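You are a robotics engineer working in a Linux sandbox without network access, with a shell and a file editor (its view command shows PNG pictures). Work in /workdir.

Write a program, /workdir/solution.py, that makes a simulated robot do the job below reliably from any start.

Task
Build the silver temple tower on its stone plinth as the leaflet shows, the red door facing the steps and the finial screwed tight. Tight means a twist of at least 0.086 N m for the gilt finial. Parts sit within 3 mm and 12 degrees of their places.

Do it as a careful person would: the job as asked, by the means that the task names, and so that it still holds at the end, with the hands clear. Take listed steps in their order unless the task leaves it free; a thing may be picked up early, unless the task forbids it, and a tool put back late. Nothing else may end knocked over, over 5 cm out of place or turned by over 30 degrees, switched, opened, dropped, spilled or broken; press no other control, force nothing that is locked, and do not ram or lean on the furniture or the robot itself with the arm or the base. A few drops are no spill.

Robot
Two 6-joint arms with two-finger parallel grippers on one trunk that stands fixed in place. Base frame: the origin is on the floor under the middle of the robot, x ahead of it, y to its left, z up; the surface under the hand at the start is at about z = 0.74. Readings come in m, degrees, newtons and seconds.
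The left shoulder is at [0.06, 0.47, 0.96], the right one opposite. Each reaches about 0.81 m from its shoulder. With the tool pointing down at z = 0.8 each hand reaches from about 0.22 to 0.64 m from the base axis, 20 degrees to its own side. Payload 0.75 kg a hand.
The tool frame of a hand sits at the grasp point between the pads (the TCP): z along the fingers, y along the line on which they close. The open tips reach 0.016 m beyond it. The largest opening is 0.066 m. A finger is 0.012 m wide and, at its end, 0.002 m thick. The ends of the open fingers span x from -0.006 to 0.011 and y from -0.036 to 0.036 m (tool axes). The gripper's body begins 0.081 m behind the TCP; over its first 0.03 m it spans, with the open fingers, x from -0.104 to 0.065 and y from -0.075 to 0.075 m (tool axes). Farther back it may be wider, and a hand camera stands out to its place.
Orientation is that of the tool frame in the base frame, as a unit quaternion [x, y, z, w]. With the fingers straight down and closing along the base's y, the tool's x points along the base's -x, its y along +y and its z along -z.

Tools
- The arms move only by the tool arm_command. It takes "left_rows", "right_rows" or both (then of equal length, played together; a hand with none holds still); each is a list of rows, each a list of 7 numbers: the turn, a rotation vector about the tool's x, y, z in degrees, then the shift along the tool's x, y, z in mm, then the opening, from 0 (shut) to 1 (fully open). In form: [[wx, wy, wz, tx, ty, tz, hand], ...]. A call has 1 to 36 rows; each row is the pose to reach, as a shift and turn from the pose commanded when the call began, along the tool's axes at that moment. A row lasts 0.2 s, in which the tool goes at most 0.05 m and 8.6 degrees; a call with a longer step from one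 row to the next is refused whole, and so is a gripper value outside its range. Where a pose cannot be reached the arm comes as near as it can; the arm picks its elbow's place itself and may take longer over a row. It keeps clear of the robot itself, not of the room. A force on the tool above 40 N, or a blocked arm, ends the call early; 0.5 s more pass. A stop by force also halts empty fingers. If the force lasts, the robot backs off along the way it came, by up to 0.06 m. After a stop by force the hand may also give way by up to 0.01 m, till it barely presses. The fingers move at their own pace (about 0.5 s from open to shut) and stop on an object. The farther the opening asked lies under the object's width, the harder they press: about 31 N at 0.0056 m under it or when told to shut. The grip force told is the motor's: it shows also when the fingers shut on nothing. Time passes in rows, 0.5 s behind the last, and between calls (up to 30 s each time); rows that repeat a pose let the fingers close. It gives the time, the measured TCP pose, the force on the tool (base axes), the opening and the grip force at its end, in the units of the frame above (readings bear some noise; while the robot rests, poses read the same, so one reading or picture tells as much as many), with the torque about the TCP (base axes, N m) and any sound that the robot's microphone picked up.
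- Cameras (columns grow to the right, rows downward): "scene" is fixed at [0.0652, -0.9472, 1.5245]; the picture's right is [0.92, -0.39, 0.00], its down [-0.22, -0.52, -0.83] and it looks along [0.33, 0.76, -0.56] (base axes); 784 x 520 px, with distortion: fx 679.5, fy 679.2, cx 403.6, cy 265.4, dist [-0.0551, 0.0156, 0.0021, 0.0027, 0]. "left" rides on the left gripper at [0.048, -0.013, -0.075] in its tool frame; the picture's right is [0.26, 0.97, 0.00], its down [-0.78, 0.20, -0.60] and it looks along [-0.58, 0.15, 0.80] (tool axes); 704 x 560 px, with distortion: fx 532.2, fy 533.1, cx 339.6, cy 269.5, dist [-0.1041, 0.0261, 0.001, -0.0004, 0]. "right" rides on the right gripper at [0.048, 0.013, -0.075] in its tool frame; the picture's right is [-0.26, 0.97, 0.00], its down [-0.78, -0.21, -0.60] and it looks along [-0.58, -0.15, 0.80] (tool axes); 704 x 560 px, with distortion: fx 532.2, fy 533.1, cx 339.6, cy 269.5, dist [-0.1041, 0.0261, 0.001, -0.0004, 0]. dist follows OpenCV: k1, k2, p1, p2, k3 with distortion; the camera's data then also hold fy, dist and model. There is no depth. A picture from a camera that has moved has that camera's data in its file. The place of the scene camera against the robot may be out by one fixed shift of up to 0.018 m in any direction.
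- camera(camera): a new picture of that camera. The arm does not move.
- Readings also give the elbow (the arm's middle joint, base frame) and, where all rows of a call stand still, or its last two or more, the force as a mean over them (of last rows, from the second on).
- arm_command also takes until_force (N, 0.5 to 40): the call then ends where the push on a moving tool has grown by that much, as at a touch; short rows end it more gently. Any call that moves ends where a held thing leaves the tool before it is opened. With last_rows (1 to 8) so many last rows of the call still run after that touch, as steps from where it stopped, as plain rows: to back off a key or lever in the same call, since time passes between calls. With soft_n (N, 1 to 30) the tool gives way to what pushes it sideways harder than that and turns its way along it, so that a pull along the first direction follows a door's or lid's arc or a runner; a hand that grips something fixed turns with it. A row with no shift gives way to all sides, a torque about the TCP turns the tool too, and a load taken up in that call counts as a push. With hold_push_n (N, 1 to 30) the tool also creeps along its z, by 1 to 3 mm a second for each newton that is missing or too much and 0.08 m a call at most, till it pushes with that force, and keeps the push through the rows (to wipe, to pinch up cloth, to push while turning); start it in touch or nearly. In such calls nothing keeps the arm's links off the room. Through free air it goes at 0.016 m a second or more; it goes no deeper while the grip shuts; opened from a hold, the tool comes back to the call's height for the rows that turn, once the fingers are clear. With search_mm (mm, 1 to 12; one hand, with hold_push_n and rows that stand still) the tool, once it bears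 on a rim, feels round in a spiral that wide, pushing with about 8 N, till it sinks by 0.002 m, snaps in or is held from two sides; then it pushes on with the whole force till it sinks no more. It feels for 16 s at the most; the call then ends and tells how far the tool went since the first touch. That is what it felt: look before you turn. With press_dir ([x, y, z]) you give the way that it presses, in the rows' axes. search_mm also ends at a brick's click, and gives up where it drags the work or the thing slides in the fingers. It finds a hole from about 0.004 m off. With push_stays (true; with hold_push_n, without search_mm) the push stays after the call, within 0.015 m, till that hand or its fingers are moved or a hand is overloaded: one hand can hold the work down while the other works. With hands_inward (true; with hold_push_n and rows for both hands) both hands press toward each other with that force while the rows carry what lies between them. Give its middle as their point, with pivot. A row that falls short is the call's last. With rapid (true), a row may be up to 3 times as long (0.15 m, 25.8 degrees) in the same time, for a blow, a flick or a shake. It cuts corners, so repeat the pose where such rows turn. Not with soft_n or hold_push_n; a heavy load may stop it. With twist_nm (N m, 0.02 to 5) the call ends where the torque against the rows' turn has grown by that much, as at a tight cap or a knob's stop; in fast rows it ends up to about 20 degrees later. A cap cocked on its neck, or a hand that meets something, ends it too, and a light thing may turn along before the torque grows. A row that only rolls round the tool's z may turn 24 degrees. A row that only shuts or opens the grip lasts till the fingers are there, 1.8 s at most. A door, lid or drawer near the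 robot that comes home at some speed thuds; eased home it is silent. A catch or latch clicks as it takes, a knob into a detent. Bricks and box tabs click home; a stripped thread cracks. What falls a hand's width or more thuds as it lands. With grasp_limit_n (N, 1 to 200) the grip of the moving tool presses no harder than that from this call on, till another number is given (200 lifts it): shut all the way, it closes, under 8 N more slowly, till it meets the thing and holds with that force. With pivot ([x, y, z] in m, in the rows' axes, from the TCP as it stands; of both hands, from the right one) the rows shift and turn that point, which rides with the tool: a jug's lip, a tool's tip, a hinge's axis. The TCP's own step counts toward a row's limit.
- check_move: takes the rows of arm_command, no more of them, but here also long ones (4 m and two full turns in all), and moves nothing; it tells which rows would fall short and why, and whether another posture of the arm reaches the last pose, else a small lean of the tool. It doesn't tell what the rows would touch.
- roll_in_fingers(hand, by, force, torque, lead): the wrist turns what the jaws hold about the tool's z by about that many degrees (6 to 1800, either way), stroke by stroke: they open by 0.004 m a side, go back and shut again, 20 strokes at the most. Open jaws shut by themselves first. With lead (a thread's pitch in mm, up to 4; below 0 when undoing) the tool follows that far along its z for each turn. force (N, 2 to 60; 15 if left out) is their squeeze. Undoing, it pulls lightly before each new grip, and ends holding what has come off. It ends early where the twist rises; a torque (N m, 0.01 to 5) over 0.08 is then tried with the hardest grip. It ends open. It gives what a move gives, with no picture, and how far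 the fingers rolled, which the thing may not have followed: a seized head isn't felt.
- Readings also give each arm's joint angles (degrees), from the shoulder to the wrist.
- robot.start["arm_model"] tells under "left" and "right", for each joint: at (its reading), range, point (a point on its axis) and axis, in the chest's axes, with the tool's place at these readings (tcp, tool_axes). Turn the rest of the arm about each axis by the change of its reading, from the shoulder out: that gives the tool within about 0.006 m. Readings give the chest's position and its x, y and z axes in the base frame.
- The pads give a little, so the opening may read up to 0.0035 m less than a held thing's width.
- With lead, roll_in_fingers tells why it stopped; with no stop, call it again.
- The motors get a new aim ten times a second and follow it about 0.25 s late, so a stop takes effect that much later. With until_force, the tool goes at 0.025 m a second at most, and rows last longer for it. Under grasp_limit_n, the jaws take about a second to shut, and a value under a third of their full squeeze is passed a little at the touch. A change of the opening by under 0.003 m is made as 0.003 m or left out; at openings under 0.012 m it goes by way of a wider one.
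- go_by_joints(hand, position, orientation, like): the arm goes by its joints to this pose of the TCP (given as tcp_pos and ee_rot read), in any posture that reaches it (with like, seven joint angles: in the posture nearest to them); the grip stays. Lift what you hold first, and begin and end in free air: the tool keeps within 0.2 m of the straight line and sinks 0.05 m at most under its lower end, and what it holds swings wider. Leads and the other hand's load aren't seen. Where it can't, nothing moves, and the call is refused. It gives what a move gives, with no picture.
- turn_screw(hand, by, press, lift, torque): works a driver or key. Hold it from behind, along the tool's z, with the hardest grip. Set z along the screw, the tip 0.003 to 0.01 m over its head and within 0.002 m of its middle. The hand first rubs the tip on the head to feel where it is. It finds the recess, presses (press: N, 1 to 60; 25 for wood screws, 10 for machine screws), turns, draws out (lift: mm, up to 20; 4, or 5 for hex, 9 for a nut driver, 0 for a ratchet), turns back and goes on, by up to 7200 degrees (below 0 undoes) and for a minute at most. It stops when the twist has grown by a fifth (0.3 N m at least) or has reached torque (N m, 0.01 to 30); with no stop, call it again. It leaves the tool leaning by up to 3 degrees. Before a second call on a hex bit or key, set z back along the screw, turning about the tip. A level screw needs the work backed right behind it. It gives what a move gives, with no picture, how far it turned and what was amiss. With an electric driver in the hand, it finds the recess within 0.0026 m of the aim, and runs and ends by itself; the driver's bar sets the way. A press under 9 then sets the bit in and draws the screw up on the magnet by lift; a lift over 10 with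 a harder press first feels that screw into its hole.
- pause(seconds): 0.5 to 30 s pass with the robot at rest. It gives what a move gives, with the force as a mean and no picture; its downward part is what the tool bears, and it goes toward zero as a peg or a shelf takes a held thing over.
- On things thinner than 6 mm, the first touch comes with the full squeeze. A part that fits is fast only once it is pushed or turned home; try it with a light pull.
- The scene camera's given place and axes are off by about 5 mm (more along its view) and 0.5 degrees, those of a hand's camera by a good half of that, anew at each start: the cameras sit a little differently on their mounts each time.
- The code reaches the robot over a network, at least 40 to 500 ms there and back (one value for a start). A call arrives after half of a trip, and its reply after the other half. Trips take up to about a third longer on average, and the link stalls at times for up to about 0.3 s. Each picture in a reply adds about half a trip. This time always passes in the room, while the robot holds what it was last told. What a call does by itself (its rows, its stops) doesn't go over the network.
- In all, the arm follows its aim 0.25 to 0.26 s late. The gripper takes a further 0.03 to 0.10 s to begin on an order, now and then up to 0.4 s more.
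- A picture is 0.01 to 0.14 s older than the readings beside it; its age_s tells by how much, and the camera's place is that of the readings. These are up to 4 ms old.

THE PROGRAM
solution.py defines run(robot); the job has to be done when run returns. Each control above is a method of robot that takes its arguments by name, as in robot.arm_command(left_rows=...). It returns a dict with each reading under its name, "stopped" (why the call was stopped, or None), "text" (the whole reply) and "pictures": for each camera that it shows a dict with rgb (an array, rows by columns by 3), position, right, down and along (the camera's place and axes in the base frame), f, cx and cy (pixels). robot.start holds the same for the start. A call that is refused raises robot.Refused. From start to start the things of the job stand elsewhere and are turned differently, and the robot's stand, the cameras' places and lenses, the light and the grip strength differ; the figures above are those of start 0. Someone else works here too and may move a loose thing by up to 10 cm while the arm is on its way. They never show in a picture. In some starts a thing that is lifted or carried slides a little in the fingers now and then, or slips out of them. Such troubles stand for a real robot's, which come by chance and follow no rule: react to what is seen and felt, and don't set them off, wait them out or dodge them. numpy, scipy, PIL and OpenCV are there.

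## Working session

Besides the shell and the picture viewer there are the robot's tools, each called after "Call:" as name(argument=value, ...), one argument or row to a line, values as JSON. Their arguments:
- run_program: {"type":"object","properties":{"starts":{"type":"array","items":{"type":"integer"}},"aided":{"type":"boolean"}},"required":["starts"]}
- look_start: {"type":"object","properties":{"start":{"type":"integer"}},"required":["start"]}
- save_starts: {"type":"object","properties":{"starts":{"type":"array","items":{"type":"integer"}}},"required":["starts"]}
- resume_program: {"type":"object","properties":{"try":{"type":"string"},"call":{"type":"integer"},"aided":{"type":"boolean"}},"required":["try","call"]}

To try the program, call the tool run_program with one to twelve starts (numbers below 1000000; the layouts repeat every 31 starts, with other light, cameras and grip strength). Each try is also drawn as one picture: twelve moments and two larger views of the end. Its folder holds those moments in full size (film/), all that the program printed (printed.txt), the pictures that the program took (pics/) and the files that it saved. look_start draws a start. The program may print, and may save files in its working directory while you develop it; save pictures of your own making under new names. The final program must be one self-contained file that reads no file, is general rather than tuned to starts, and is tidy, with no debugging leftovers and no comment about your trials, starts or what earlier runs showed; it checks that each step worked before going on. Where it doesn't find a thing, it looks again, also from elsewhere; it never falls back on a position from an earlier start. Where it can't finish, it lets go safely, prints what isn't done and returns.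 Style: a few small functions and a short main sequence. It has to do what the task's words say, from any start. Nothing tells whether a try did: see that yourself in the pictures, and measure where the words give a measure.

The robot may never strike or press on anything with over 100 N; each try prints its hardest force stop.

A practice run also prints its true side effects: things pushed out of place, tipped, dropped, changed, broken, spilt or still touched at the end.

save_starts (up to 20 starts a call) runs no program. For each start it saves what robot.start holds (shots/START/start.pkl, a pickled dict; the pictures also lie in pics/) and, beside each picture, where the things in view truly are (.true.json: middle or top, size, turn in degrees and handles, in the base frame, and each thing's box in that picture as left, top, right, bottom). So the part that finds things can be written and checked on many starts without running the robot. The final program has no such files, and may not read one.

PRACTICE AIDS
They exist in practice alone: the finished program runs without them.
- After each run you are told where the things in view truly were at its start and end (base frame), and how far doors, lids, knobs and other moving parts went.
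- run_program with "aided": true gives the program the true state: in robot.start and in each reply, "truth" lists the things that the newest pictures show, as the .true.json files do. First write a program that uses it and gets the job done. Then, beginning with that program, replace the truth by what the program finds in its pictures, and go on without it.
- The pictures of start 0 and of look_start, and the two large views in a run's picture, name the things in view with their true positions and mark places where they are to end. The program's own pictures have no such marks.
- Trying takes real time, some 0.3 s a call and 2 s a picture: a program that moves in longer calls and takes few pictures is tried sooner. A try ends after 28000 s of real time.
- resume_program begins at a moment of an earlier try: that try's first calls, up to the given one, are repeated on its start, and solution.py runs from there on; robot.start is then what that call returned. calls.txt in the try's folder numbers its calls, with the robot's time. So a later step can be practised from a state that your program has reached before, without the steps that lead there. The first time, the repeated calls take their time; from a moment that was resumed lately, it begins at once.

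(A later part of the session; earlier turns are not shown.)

```bash
cd /workdir; ls; wc -l src/*.py
```

```text
__pycache__
an1.py
an2.py
an3.py
base.py
benchfor.py
build.sh
cal.pkl
calpics.pkl
cam.py
col.py
cr.py
dbg.py
e1.py
e2.py
e3.py
e4.py
e_1.py
e_2.py
ed.py
exp.py
fing.py
g1.py
g2.py
ground
lg.py
lint.py
meas.py
mont.py
notes.txt
o1.py
o10.py
o11.py
o12.py
o13.py
o14.py
o15.py
o16.py
o17.py
o18.py
o2.py
o3.py
o4.py
o5.py
o6.py
o7.py
o8.py
o9.py
off.py
optsurvey.py
pics
plantest.py
plot.py
pnp.pkl
ps.sh
pt.sh
res.sh
rows.pkl
runs
shots
show.py
solution.py
src
src_025
src_ctx2
st.py
start0
sv.pkl
t1.py
t2.py
t3.py
t4.py
t5.py
tdbg.py
tr.py
tt.py
v
vis1.py
why.py
x1.py
x2.py
x3.py
x4.py
x5.py
x6.py
x7.py
   16 src/a0_head.py
   28 src/a1_const.py
   78 src/b1_geom.py
   22 src/b2_hand.py
  186 src/c_arm.py
   91 src/d_calib.py
   82 src/e_shape.py
  137 src/f_bench.py
  210 src/g_survey.py
  119 src/h_plan.py
   72 src/i_moves.py
   94 src/j_tower.py
   55 src/k_finial.py
   85 src/l_plinth.py
  105 src/z_main.py
 1380 total
```

```bash
cd /workdir; cat src/a0_head.py src/a1_const.py src/b1_geom.py src/b2_hand.py src/c_arm.py
```

```text
"""Builds the silver temple tower: threads each part onto the plinth's rod, then screws the finial on.

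Lengths are in metres, angles in degrees, poses are 4x4 matrices in the base frame. The arms'
readings are some degrees out, so each arm is first calibrated on the holes of the parts.
"""
import copy
import itertools
from contextlib import suppress
from dataclasses import dataclass, replace

import cv2
import numpy as np
from numpy.linalg import inv, norm
from scipy.optimize import least_squares, linear_sum_assignment
from scipy.spatial.transform import Rotation

TABLE = 0.74

# The arms: link lengths, joint senses and limits, and the joint poses for surveying and resting.
UPPER_ARM, FOREARM, HAND, CRANK = 0.30594, 0.3, 0.2, 11.31
SENSE = {"left": np.array([-1, 1, 1, -1, 1, -1]), "right": np.ones(6)}
LOWEST, HIGHEST = np.array([-60, -95, 26, -160, 15, -173]), np.array([125, 68.5, 160, 160, 123, 173])
REST = np.array([5, -35, 110, 0, 80, 0.0])
SURVEY = np.array([[30, 3, 81, 5, 73, 153], [66, 16, 69, -1, 69, 136], [-9, -5, 103, 53, 82, 76],
                   [53, 14, 79, 5, 113, 32], [30, 23, 64, 29, 111, 7], [60, 7, 76, -30, 102, -98],
                   [25, 2, 86, -27, 77, -99], [51, 17, 85, -47, 63, -119], [63, -2, 97, -33, 42, -144.0]])
# How far out the readings may be: six joints, the shoulder's shift and lean, the camera's shift and turn.
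DOUBT = np.r_[1, 1, 1, 3, 1.5, 3, [0.004] * 3, 0.4, 0.4, 0.002, 0.002, 0.004, [0.25] * 3]

WIDEST = 0.066
HOLE = 0.007
UP = np.array([0, 0, 1.0])
CELL = 0.002
SLACK = np.array([0.03, 0.08, 0.06, 0.12, 0.1, 0.2])
HOVER = 0.06
ABOVE = 0.24
CRISP = 0.1
GILT = np.float32([0, 1, -1])
FINE_TILTS = sorted(range(-51, 49, 3), key=abs)
TABLE_TILTS, ROD_TILTS, RIGHTING_TILTS = (15, 0, 30, 40, -20, 46, -48), (37, 40, 33), (42, -46)
REACH = 0.53
STAND_FRONT, STAND_BOTTOM, STAND_TOP = 0.176, 0.775, 0.833
TRACE = 0.0005
STROKE, GRIP_HEIGHT, AJAR, BEARING, TIGHT = 336, 0.229, 0.038, 0.04, 0.086

# ---------------------------------------------------------------- poses and kinematics

def spin(axis, degrees):
    """Turn about the axis 0, 1 or 2; an array of angles gives an array of poses."""
    angle = np.radians(degrees)
    i, j = (axis + 1) % 3, (axis + 2) % 3
    pose = np.zeros(np.shape(angle) + (4, 4)) + np.eye(4)
    pose[..., i, i] = pose[..., j, j] = np.cos(angle)
    pose[..., j, i], pose[..., i, j] = np.sin(angle), -np.sin(angle)
    return pose


def shift(x=0.0, y=0.0, z=0.0):
    pose = np.zeros(np.broadcast(x, y, z).shape + (4, 4)) + np.eye(4)
    pose[..., 0, 3], pose[..., 1, 3], pose[..., 2, 3] = x, y, z
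    return pose


def nudge(six):
    """Pose from a shift and a rotation vector; an array of those gives an array of poses."""
    six = np.asarray(six, float)
    pose = np.zeros(six.shape[:-1] + (4, 4)) + np.eye(4)
    pose[..., :3, 3], pose[..., :3, :3] = six[..., :3], Rotation.from_rotvec(np.radians(six[..., 3:])).as_matrix()
    return pose


def between(a, b):
    """Shift and rotation vector that lead from pose a to pose b, along a's axes."""
    step = inv(a) @ b
    return np.r_[step[:3, 3], Rotation.from_matrix(step[:3, :3]).as_rotvec(degrees=True)]


def carry(pose, points):
    return np.asarray(points) @ np.swapaxes(pose[..., :3, :3], -1, -2) + pose[..., None, :3, 3]


def standing(x, y, yaw, z=TABLE):
    return shift(x, y, z) @ spin(2, yaw)


def yaw_of(pose):
    return np.degrees(np.arctan2(pose[1, 0], pose[0, 0]))


def wrap(degrees, period=360):
    return (degrees + period / 2) % period - period / 2


def pointing(azimuth, tilt):
    """Tool turn with level pads; with a tilt above 0 the fingers lean toward the azimuth, camera on top."""
    return spin(2, azimuth) @ spin(0, 180) @ spin(1, tilt)


def links(side, joints):
    """Poses of the forearm's end and of the tool, relative to the shoulder."""
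    q = np.moveaxis(np.asarray(joints) * SENSE[side], -1, 0)
    wrist = (spin(2, q[0]) @ spin(1, q[1] + CRANK) @ shift(z=UPPER_ARM)
             @ spin(1, q[2] - CRANK) @ shift(z=FOREARM))
    return wrist, wrist @ spin(2, q[3]) @ spin(1, q[4]) @ spin(2, q[5]) @ shift(z=HAND)


def solve(side, tool):
    """Joint angles for tool poses relative to the shoulder; out of reach the elbow comes out straight."""
    x, y, z = np.moveaxis((tool @ [0, 0, -HAND, 1])[..., :3], -1, 0)
    far, odd = norm([x, y, z], axis=0), UPPER_ARM ** 2 - FOREARM ** 2
    waist, line = np.degrees([np.arctan2(y, x), np.arctan2(np.hypot(x, y), z)])
    cosines = [(far ** 2 + odd) / (2 * UPPER_ARM * far), (far ** 2 - odd) / (2 * FOREARM * far)]
    up, down = np.degrees(np.arccos(np.clip(cosines, -1, 1)))
    m = np.moveaxis(spin(1, -line - down) @ spin(2, -waist) @ tool, (-2, -1), (0, 1))
    wrist = np.arctan2(m[1, 2], m[0, 2]), np.arccos(np.clip(m[2, 2], -1, 1)), np.arctan2(m[2, 1], -m[2, 0])
    return np.stack([waist, line - up - CRANK, up + down + CRANK, *np.degrees(wrist)], -1) * SENSE[side]


def leeway(joints):
    """How far the joints are from their nearest limit; a straight elbow is shunned twice as widely."""
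    return np.minimum((joints - LOWEST) * [1, 1, 0.5, 1, 1, 1], HIGHEST - joints).min(-1)


def box_points(low, high, spacing=0.015):
    """Points on the faces of a box."""
    axes = [np.linspace(a, b, int((b - a) / spacing) + 2) for a, b in zip(low, high)]
    points = np.array(list(itertools.product(*axes)))
    return points[((points == low) | (points == high)).any(1)]


def fingers(opening):
    """Points on the two fingers, in the tool frame."""
    back = np.linspace(0, 0.08, 13)
    return np.array([[(0.003 + x * (0.006 + 0.21 * b), side * (opening / 2 + y), 0.016 - b)
                      for b in back for x in (-1, 0, 1) for y in (0.09 * b, 0.003 + 0.43 * b)] for side in (-1, 1)])


GRIPPER = np.vstack([box_points((-0.03, -0.075, -0.115), (0.035, 0.075, -0.081)),
                     box_points((-0.094, -0.024, -0.127), (-0.03, 0.024, -0.1)),
                     box_points((-0.104, -0.024, -0.135), (-0.1, 0.024, -0.127)),
                     box_points((0.045, -0.022, -0.092), (0.066, 0.022, -0.072)),
                     box_points((-0.035, -0.035, -0.235), (0.035, 0.035, -0.115), 0.025)])
SLEEVE = box_points((-0.035, -0.04, -0.28), (0.035, 0.04, 0), 0.03)


# ---------------------------------------------------------------- arms and cameras

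class Mishap(Exception):
    """A step that did not work out and has to be tried afresh."""


def camera_pose(picture):
    pose = shift(*picture["position"])
    pose[:3, :3] = Rotation.from_matrix(np.c_[picture["right"], picture["down"], picture["along"]]).as_matrix()
    return pose


class Arm:
    """One arm, driven in joint space, with its calibration and the play of its joints."""

    def __init__(self, robot, side):
        self.robot, self.side = robot, side
        self.shoulder = shift(*np.add(robot.start["chest position"], robot.start["arm_model"][side]["point"][1]))
        self.fault = np.zeros(len(DOUBT))
        self.learnt = np.zeros((2, 6))
        self.grip, self.held, self.origin = WIDEST, None, None
        self.mount = inv(self.read(robot.start)) @ camera_pose(robot.start["pictures"][side])
        self.aim = self.goal = self.joints

    def read(self, reply):
        pose = links(self.side, np.delete(reply[f"{self.side}_joint angles"], 2))[1]
        pose[:3, 3] = reply[f"{self.side}_tcp_pos"]
        self.joints = solve(self.side, inv(self.shoulder) @ pose)
        self.opening = reply[f"{self.side}_opening"]
        return pose

    def root(self):
        return self.shoulder @ nudge(np.r_[self.fault[6:11], 0])

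    def tool(self, joints=None):
        """True pose of the tool at these joint readings."""
        return self.root() @ links(self.side, (self.joints if joints is None else joints) + self.fault[:6])[1]

    def camera(self, joints=None):
        return self.tool(joints) @ self.mount @ nudge(self.fault[11:])

    def joints_for(self, pose):
        return solve(self.side, inv(self.root()) @ pose) - self.fault[:6]

    def play(self, joints):
        """By how much the command has to lead each joint, going down and going up; load widens it."""
        upper, fore = np.sin(np.radians([joints[1] + CRANK, joints[1] + joints[2]]))
        return self.learnt + [[-0.13, -0.8 - 1.6 * upper - 0.75 * fore, -0.15 - 0.62 * fore, -0.18, -0.18, -0.15],
                              [0.13, 0.25 - 0.48 * upper - 0.2 * fore, 0.25 - 0.28 * fore, 0.18, 0.18, 0.15]]

    def look(self):
        return View(self, self.robot.camera(camera=self.side)["pictures"][self.side])

    def send(self, aims, **options):
        """Plays one row for each set of joint angles."""
        here = links(self.side, self.aim)[1]
        steps = [between(here, pose) for pose in links(self.side, aims)[1]]
        rows = [np.r_[step[3:], step[:3] * 1000, min(self.grip / WIDEST, 1)].tolist() for step in steps]
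        reply = self.robot.arm_command(**{f"{self.side}_rows": rows}, **options)
        self.read(reply)
        self.aim = aims[-1]
        if reply["stopped"]:
            self.aim = self.goal = self.joints
            raise Mishap(reply["stopped"])
        if "out of reach" in reply["text"]:
            self.anchor()
        return reply

    def anchor(self):
        """Commands the present pose outright, if the robot allows it, so that later rows count from a known one."""
        self.goal, aim = self.joints, self.joints + self.play(self.joints).mean(0)
        pose = self.shoulder @ links(self.side, aim)[1]
        with suppress(self.robot.Refused):
            self.read(self.robot.go_by_joints(
                hand=self.side, position=pose[:3, 3].tolist(), like=np.insert(aim, 2, 0).tolist(),
                orientation=Rotation.from_matrix(pose[:3, :3]).as_quat().tolist()))
            self.aim = aim

    def run_through(self, aims, retries=3):
        """Plays any number of rows. With the elbow nearly straight, mere friction can read as a stopping force."""
        try:
            for first in range(0, len(aims), 20):
                self.send(aims[first:first + 20])
        except Mishap as stop:
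            if not retries or self.joints[2] > 65 or "force" not in str(stop):
                raise
            self.anchor()
            rest = aims[abs(aims - self.aim).max(1).argmin():]
            self.run_through(np.vstack([self.rows_between(self.aim, rest[0], 0.003), rest, rest[-1:]]), retries - 1)

    def follow(self, path, stride=0.04, learn=False):
        """Runs through joint positions, leading each joint by its play, which is learnt on the way."""
        aims, here, lead, sense = [self.aim], self.joints, self.aim - self.joints, np.full(6, -1)
        for joints in path:
            moving = abs(joints - here) > SLACK
            sense = np.where(moving, joints > here, sense)
            lead = np.where(moving, self.play(joints)[sense, range(6)], lead)
            here = np.where(moving, joints, here)
            aims += list(self.rows_between(aims[-1], here + lead, stride))
        self.run_through(np.array(aims[1:] + aims[-1:] * 3))
        self.goal = path[-1]
        for joint in np.flatnonzero((sense >= 0) & learn):
            self.learnt[sense[joint], joint] += np.clip(here[joint] - self.joints[joint], -0.3, 0.3) * 0.6

    def roll(self, joints, step):
        """Rolls the wrist in such steps, the other joints in the middle of their play; gives the torque against it."""
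        rolls = np.linspace(self.aim[5], joints[5], int(abs(joints[5] - self.aim[5]) / step) + 2)
        others = (joints + self.play(joints).mean(0))[:5]
        reply = self.send(np.array([np.r_[others, roll] for roll in np.r_[rolls, rolls[-1]]]))
        self.goal = joints
        return -links(self.side, self.joints)[1][:3, 2] @ reply[f"{self.side}_wrist_torque"]

    def rows_between(self, start, end, stride):
        for count in itertools.count(1):
            aims = np.linspace(start, end, count + 1)
            poses = links(self.side, aims)[1]
            steps = inv(poses[:-1]) @ poses[1:]
            turns = Rotation.from_matrix(steps[:, :3, :3]).magnitude()
            if norm(steps[:, :3, 3], axis=1).max() < stride and np.degrees(turns.max()) < 8.3:
                return aims[1:]

    def line(self, start, end, stride=0.012):
        """Joint positions along a straight way between two poses."""
        step = between(start, end)
        count = int(max(norm(step[:3]) / stride, norm(step[3:]) / 5)) + 1
        return self.joints_for(start @ nudge(np.linspace(0, step, count + 1)[1:]))

    def glide(self, pose, stride=0.012):
        self.follow(self.line(self.tool(self.goal), pose, stride))

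    def settle(self, pose, tolerance=0.0005, tries=6):
        """Corrects until the tool stands over the pose."""
        for _ in range(tries):
            error = pose[:3, 3] - self.tool()[:3, 3]
            if norm(error * [1, 1, 0.5]) < tolerance:
                break
            self.follow([self.joints_for(pose)], learn=True)

    def set_grip(self, width, **options):
        self.grip = width
        self.send(np.array([self.aim] * 3), **options)


class View:
    """A picture of a hand's camera; its pose follows the arm's calibration."""

    def __init__(self, arm, picture):
        self.arm, self.rgb, self.dist = arm, picture["rgb"], np.array(picture["dist"], float)
        self.matrix = np.array([[picture["f"], 0, picture["cx"]], [0, picture["fy"], picture["cy"]], [0, 0, 1]])
        self.joints = solve(arm.side, inv(arm.shoulder) @ camera_pose(picture) @ inv(arm.mount))
        self.tones = cv2.GaussianBlur(np.log(self.rgb + np.float32(25)), (0, 0), 0.9)
        self.place()
        self.open = np.pad(np.ones(np.subtract(self.rgb.shape[:2], 8), np.float32), 4)
        for finger in carry(arm.tool(self.joints), fingers(arm.opening)):
            self.hide(finger)

    def hide(self, points):
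        """Leaves out the part of the picture that a body with these corners covers."""
        points = carry(inv(self.pose), points)
        pixels = (points / points[:, 2:] @ self.matrix.T)[points[:, 2] > 0.02, :2]
        cv2.fillConvexPoly(self.open, cv2.convexHull(pixels.astype(np.int32)), 0)

    def place(self):
        self.pose = self.arm.camera(self.joints)
        self.eye = self.pose[:3, 3]

    def project(self, points):
        """Pixels of points in the base frame; those far outside the picture get negative ones."""
        x, y, z = np.moveaxis((points - self.eye) @ self.pose[:3, :3], -1, 0)
        behind = np.hypot(x, y) > 1.1 * z
        x, y = x / np.maximum(z, 1e-3), y / np.maximum(z, 1e-3)
        (k1, k2, p1, p2, k3), r = self.dist, x * x + y * y
        gain = 1 + r * (k1 + r * (k2 + r * k3)) + 2 * (p1 * y + p2 * x)
        pixels = np.stack([x * gain + p2 * r, y * gain + p1 * r], -1) * self.matrix.diagonal()[:2]
        return np.where(behind[..., None], -99.0, pixels + self.matrix[:2, 2])

    def shows(self, point):
        return sample(self.open, self.project(point)) > 0.5

    def cast(self, pixels, z):
        """Points at the height z that these pixels show."""
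        flat = cv2.undistortPoints(np.reshape(pixels, (-1, 1, 2)).astype(float), self.matrix, self.dist)[:, 0]
        rays = np.c_[flat, np.ones(len(flat))] @ self.pose[:3, :3].T
        return self.eye + rays * ((z - self.eye[2]) / rays[:, 2])[:, None]
```

```bash
cd /workdir; cat src/d_calib.py src/e_shape.py src/f_bench.py
```

```text
# ---------------------------------------------------------------- calibration on the parts' holes

def sample(image, pixels):
    """The image's values at an array of pixels; 0 outside it."""
    count = pixels.size // 2
    rows = np.resize(pixels.astype(np.float32), (count // 256 + 1, 256, 2))
    values = cv2.remap(image, rows, None, cv2.INTER_LINEAR).reshape((-1,) + image.shape[2:])
    return values[:count].reshape(pixels.shape[:-1] + image.shape[2:])


def table_grid(spacing, height):
    x, y = np.mgrid[0.12:0.75:spacing, -0.52:0.55:spacing]
    return np.dstack([x, y, np.full(x.shape, TABLE + height)])


PLANE = table_grid(CELL, 0)


def peaks(score, size, least):
    """Indices of the local maxima above a least value, the highest first."""
    found = (score == cv2.dilate(score, np.ones((size, size)))) & (score > least)
    return np.argwhere(found)[np.argsort(-score[found])]


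def find_holes(view):
    """Pixels of small dark spots that are ringed by something brighter."""
    plane = table_grid(0.001, 0.015)
    pixels = view.project(plane)
    grey = sample(view.rgb[..., :2].mean(-1, dtype=np.float32), pixels)
    middle = cv2.GaussianBlur(grey, (0, 0), 1.3)
    ring = cv2.erode(cv2.GaussianBlur(grey, (0, 0), 0.7), cv2.circle(np.zeros((15, 15), np.uint8), (7, 7), 7, 1))
    score = (ring - middle) / (ring + 10) * sample(view.open, pixels)
    around, spots = np.mgrid[-7:8, -7:8], []
    for i, j in peaks(score[7:-7, 7:-7], 9, 0.3) + 7:
        depth = ring[i, j] * 0.8 - grey[i - 7:i + 8, j - 7:j + 8]
        weight = np.clip(depth / max(ring[i, j] * 0.8 - middle[i, j] * 1.2, 1), 0, 1) * (norm(around, axis=0) < 7)
        spots.append(plane[i, j] + np.r_[(around * weight).sum((1, 2)) / weight.sum() * 0.001, 0])
    return view.project(np.reshape(spots, (-1, 3)))


class Marks:
    """Holes seen from many poses; adjusting them together with the arms' faults calibrates the arms."""

    def __init__(self, views, arms=()):
        self.arms, self.sightings = arms, []
        self.points, self.height, self.doubt = np.zeros((0, 3)), np.zeros(0), np.zeros(0)
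        for view in views:
            self.add(view)

    def add(self, view):
        """Matches the view's holes with the known ones, keeps the others as new, and adjusts everything."""
        view.place()
        pixels = find_holes(view)
        if not len(pixels):
            return
        marks = np.full(len(pixels), -1)
        if len(self.points):
            offsets = np.stack([view.cast(pixels, point[2]) - point for point in self.points], 1)[..., :2]
            trials = np.vstack([[0, 0], offsets[norm(offsets, axis=-1) < 0.05]])
            gaps = norm(offsets - trials[:, None, None], axis=-1)
            votes = np.exp(-(gaps.min(2) / 0.01) ** 2).sum(1) - (norm(trials, axis=1) / 0.04) ** 2
            gaps = gaps[votes.argmax()]
            marks = np.where(gaps.min(1) < 0.018, gaps.argmin(1), -1)
        known = marks >= 0
        self.sightings.append((view, marks[known], pixels[known]))
        if known.any():
            self.adjust()
        marks[~known] = len(self.points) + np.arange((~known).sum())
        if not known.all():
            self.points = np.vstack([self.points, view.cast(pixels[~known], TABLE + 0.015)])
            self.height = np.r_[self.height, np.full((~known).sum(), TABLE + 0.015)]
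            self.doubt = np.r_[self.doubt, np.full((~known).sum(), 0.006)]
        self.sightings[-1] = (view, marks, pixels)

    def misfit(self, values):
        faults, points = np.split(values, [len(self.arms) * len(DOUBT)])
        self.points = points.reshape(-1, 3)
        for arm, fault in zip(self.arms, faults.reshape(-1, len(DOUBT))):
            arm.fault = fault * DOUBT
        errors = []
        for view, marks, pixels in self.sightings:
            view.place()
            error = (view.project(self.points[marks]) - pixels) / 0.6
            errors.append((error / (1 + (error ** 2).sum(1, keepdims=True) / 4) ** 0.35).ravel())
        return np.concatenate(errors + [faults, (self.points[:, 2] - self.height) / self.doubt])

    def adjust(self):
        values = np.concatenate([arm.fault / DOUBT for arm in self.arms] + [self.points.ravel()])
        self.misfit(least_squares(self.misfit, values, x_scale="jac", ftol=1e-3, max_nfev=12).x)


# ---------------------------------------------------------------- shapes and their edges in pictures

class Shape:
    """A square or round body given by (half width, height) pairs, with points along its edges."""

    def __init__(self, name, millimetres, sides=4, hole=True):
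        self.name, self.profile, self.round = name, np.array(millimetres) / 1000, sides > 4
        self.half, self.height = self.profile.max(0)
        turn = np.radians(np.arange(sides + 1) * 360 / sides + 45)
        rim = np.c_[np.cos(turn), np.sin(turn)] / (1 if self.round else np.cos(np.pi / 4))
        rings = np.array([np.c_[rim * half, np.full(sides + 1, z)] for half, z in self.profile])
        walls = np.cross(rings[:-1, 1:] - rings[:-1, :-1], rings[1:, :-1] - rings[:-1, :-1])
        faces = np.concatenate([np.tile(-UP, (1, sides, 1)), walls, np.tile(UP, (1, sides, 1))])
        edges = []
        for k, s in itertools.product(range(len(rings)), range(sides)):
            if np.cross(faces[k, s], faces[k + 1, s]) @ (rings[k, s] - rings[k, s + 1]) > 0:
                edges.append((rings[k, s], rings[k, s + 1], faces[k, s], faces[k + 1, s], 0.6 * (not self.round)))
            if k:
                edges.append((rings[k - 1, s], rings[k, s], faces[k, s - 1], faces[k, s], 0.3 * (not self.round)))
            if hole and k in (0, len(rings) - 1):
                a, b = (np.r_[rim[s + n] * HOLE / 2, self.profile[k, 1]] for n in (0, 1))
                edges.append((a, b, faces[-1 if k else 0, 0], faces[-1 if k else 0, 0], 2.0))
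        spread = []
        for a, b, one, other, crease in edges:
            count = int(norm(b - a) ** 0.5 / 0.02) + 1
            spread += [np.r_[a + (b - a) * (n + 0.5) / count, (b - a) / norm(b - a), one, other, crease,
                             norm(b - a) / count * 100] for n in range(count)]
        self.edges = np.array(spread)

    def on(self, other, lowest):
        """This shape together with another, from this height upward."""
        both, edges = copy.copy(self), np.vstack([self.edges, other.edges])
        both.edges = edges[edges[:, 2] > lowest]
        return both

    def evidence(self, views, poses):
        """For each pose, how well the views show this shape's edges there, and how much edge was in sight."""
        total, seen = np.zeros((2, len(poses)))
        points, along, *faces, crease, length = np.split(self.edges, [3, 6, 9, 12, 13], axis=1)
        for view in views:
            rays = carry(inv(poses), [view.eye]) - points
            one, other = (np.einsum("pij,ij->pi", rays, normals) > 0 for normals in faces)
            weight = ((one ^ other) + (one & other) * crease.T) * length.T
            shown = np.nonzero(weight)
            pixels, ahead = (view.project(carry(poses, points + along * gap)[shown]) for gap in (0, 0.0005))
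            across = (ahead - pixels)[:, ::-1] * [1, -1]
            across *= 1.2 / (norm(across, axis=1, keepdims=True) + 1e-9)
            step = norm(sample(view.tones, pixels + across) - sample(view.tones, pixels - across), axis=1)
            weight = weight[shown] * sample(view.open, pixels)
            total += np.bincount(shown[0], weight * np.log((step + 0.05) / 0.17), len(poses))
            seen += np.bincount(shown[0], weight, len(poses))
        return total, seen

    def fit(self, views, pose, steps, reach=2):
        """The best pose near the given one, searched in shrinking steps, and how crisp its edges are."""
        free, best = np.flatnonzero(steps), np.zeros(np.count_nonzero(steps))
        top = shift(z=self.height)
        for scale in (1, 1, 0.5, 0.5, 0.25, 0.25, 0.12, 0.12, 0.06):
            grid = best + np.array(list(itertools.product(range(-reach, reach + 1), repeat=len(free)))) * scale
            trials = pose @ top @ nudge(grid @ np.diag(steps)[free]) @ inv(top)
            total, seen = self.evidence(views, trials)
            choice = (total - 0.03 * (grid ** 2).sum(1)).argmax()
            best, reach = grid[choice], 1
        return trials[choice], total[choice] / (seen[choice] + 1)


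def roof(name, width):
    return Shape(f"{name} roof", [(width / 2, 0), (width / 2, 7), (11, 17)])


TERRACE, SHRINE = Shape("terrace", [(29, 0), (29, 14)]), Shape("shrine room", [(17, 0), (17, 30)])
SPACER, CROWN = Shape("spacer", [(10, 0), (10, 11)]), Shape("crown block", [(11, 0), (11, 7.5), (8, 10)])
TOWER = [TERRACE, SHRINE, roof("widest", 58), SPACER, roof("wide", 51), SPACER, roof("medium", 44), SPACER,
         roof("narrow", 37), SPACER, roof("narrowest", 30), CROWN]
FINIAL = Shape("finial", [(8.7, 0), (8.7, 10.5), (3.5, 15.5), (6.2, 20), (2.3, 27), (0.8, 36)], 16, hole=False)
SLAB = Shape("plinth", [(55, 0), (55, 28)], hole=False)

ROD = Shape("rod", [(3, 160), (3, 208)], hole=False)
CAP = Shape("crown block in its place", [(11, 201), (11, 208.5), (8, 211)], hole=False)
STUD = Shape("stud", [(2.5, 208), (2.5, 221), (1.5, 222)], 16, hole=False)


# ---------------------------------------------------------------- the bench and ways across it

@dataclass(eq=False)
class Thing:
    shape: Shape
    pose: np.ndarray
    door_known: bool = False

    def corners(self):
        half, height = self.shape.half, self.shape.height
        return carry(self.pose, list(itertools.product((-half, half), (-half, half), (0, height))))

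    def middle(self):
        return self.corners().mean(0)

    def lying(self):
        return abs(self.pose[2, 2]) < 0.7


def footprint(plinth):
    steps = box_points((-0.015, -0.075, 0), (0.015, 0, SLAB.height), 1)
    return np.vstack([Thing(SLAB, plinth).corners(), carry(plinth, steps)])


def lifted(tools, opening, height=HOVER):
    """Tool poses raised by this height; from under the edge of the robot's stand they also draw outward."""
    outward = np.clip(2 * (STAND_FRONT + 0.01 + 0.6 * opening - tools[..., 0, 3]), 0, 0.07)
    return shift(x=outward * (tools[..., 2, 3] < TABLE + 0.035) * height / HOVER, z=height) @ tools


def cells(points):
    """Rows and columns of the table's map for these points."""
    index = ((points[..., :2] - PLANE[0, 0, :2]) / CELL).round().astype(np.int32)
    return tuple(np.moveaxis(np.clip(index, 0, np.subtract(PLANE.shape[:2], 1)), -1, 0))


def paint(image, points, value):
    cv2.fillConvexPoly(image, cv2.convexHull(np.column_stack(cells(points)[::-1]).astype(np.int32)), float(value))


def disc(radius):
    return cv2.getStructuringElement(cv2.MORPH_ELLIPSE, (2 * round(radius / CELL) + 1,) * 2)


class Heights:
    """How high things reach over the table, for keeping the arms clear of them."""

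    def __init__(self, bench, *without, tower=True):
        self.map, self.grown = bench.ground.copy(), {}
        solids = [thing.corners() for thing in bench.things if thing not in without]
        if tower:
            solids += [footprint(bench.plinth),
                       carry(bench.plinth, box_points((-0.03, -0.03, 0), (0.03, 0.03, bench.level()), 1)),
                       carry(bench.plinth, box_points((-0.005, -0.005, 0), (0.005, 0.005, bench.summit()), 1))]
        for corners in sorted(solids, key=lambda points: points[:, 2].max()):
            paint(self.map, corners, corners[:, 2].max())

    def under(self, points, margin):
        """The greatest height within the margin around each point."""
        if margin not in self.grown:
            self.grown[margin] = cv2.dilate(self.map, disc(margin))
        return self.grown[margin][cells(points)]

    def avoids(self, points, beside, above):
        """For each set of points, whether it keeps these distances from everything, the robot's stand included."""
        x, z = points[..., 0], points[..., 2]
        at_stand = (x < STAND_FRONT + beside + 0.002) & (z > STAND_BOTTOM) & (z < STAND_TOP + above)
        return ((z > self.under(points, beside) + above) & ~at_stand).all(-1)

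    def clear(self, arm, joints, opening, roomy=False):
        """For each joint position, whether the arm can take it without touching anything."""
        fine = leeway(joints) > 0
        wrist, tool = (arm.root() @ pose for pose in links(arm.side, joints[fine] + arm.fault[:6]))
        body = np.concatenate([carry(tool, GRIPPER), carry(wrist, SLEEVE)], 1)
        tips = fingers(opening).reshape(-1, 3)
        tips = carry(tool, np.vstack([tips, arm.held.corners()]) if roomy and arm.held else tips)
        margins = ((0.022, 0.02), (0.02, 0.02)) if roomy else ((0.01, 0.005), (0.002, 0))
        fine[fine] = self.avoids(body, *margins[0]) & self.avoids(tips, *margins[1])
        return fine

    def ease(self, arm, tools, opening, rise=HOVER):
        """For each tool pose, how freely the arm comes down to it from that much higher; 0 where it cannot."""
        heights = np.linspace(0, rise, int(rise / 0.05) + 2)
        joints = arm.joints_for(np.array([lifted(tools.reshape(-1, 4, 4), opening, height) for height in heights]))
        ease = np.clip(leeway(joints).min(0), 0, 12) * (np.ptp(joints, axis=0).max(-1) < 90)
        for level in joints:
            ease[ease > 0] *= self.clear(arm, level[ease > 0], opening)
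        return ease

    def way(self, arm, start, end):
        """Joint positions of a clear way, by lifting the arm at both ends as far as is needed."""
        def leg(a, b, roomy):
            return self.clear(arm, np.linspace(a, b, int(abs(b - a).max() / 1.5) + 2)[1:], arm.grip, roomy).all()

        def exits(joints):
            lifted = joints + [[waist, -lift, bend, 0, 0, 0] for lift, bend, waist in itertools.product(
                (0, 6, 14, 25, 40), (0, 12, -12), (0, 8, -8))]
            return [via for via in lifted[self.clear(arm, lifted, arm.grip, True)] if leg(joints, via, False)]

        pairs = itertools.product(exits(start.clip(LOWEST + 0.1, HIGHEST - 0.1)), exits(end))
        for a, b in sorted(pairs, key=lambda pair: abs(pair[0] - start).sum() + abs(pair[1] - end).sum()):
            if leg(a, b, True):
                return [a, b, end]
        raise Mishap(f"no clear way for the {arm.side} arm")


class Bench:
    """What is known of the arms and of the job's things."""

    def __init__(self, robot):
        self.robot, self.arms = robot, [Arm(robot, side) for side in ("left", "right")]
        self.todo = TOWER + [FINIAL]
        self.things, self.plinth, self.ground = [], None, None
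        self.surveyed = self.placed = self.upset = self.tight = False
        self.mishaps = []

    def varied(self, choices):
        """The choices in their order, or in another one for each mishap at the present stage."""
        count = self.mishaps.count(len(self.todo))
        return [choices[k] for k in np.random.default_rng(count).permutation(len(choices))] if count else choices

    def level(self):
        """Height of the tower so far."""
        return SLAB.height + sum(shape.height for shape in TOWER[:len(TOWER) + 1 - len(self.todo)])

    def summit(self):
        return STUD.height if len(self.todo) > 1 else self.level() + FINIAL.height

    def travel(self, arm, joints):
        """Moves one arm to a joint position, after sending the other one to rest."""
        for mover in sorted(self.arms, key=lambda each: each is arm):
            goal = joints if mover is arm else REST
            if abs(goal - mover.goal).max() > 3:
                mover.learnt /= 2
                mover.follow([goal] if self.ground is None else Heights(self).way(mover, mover.goal, goal))
```

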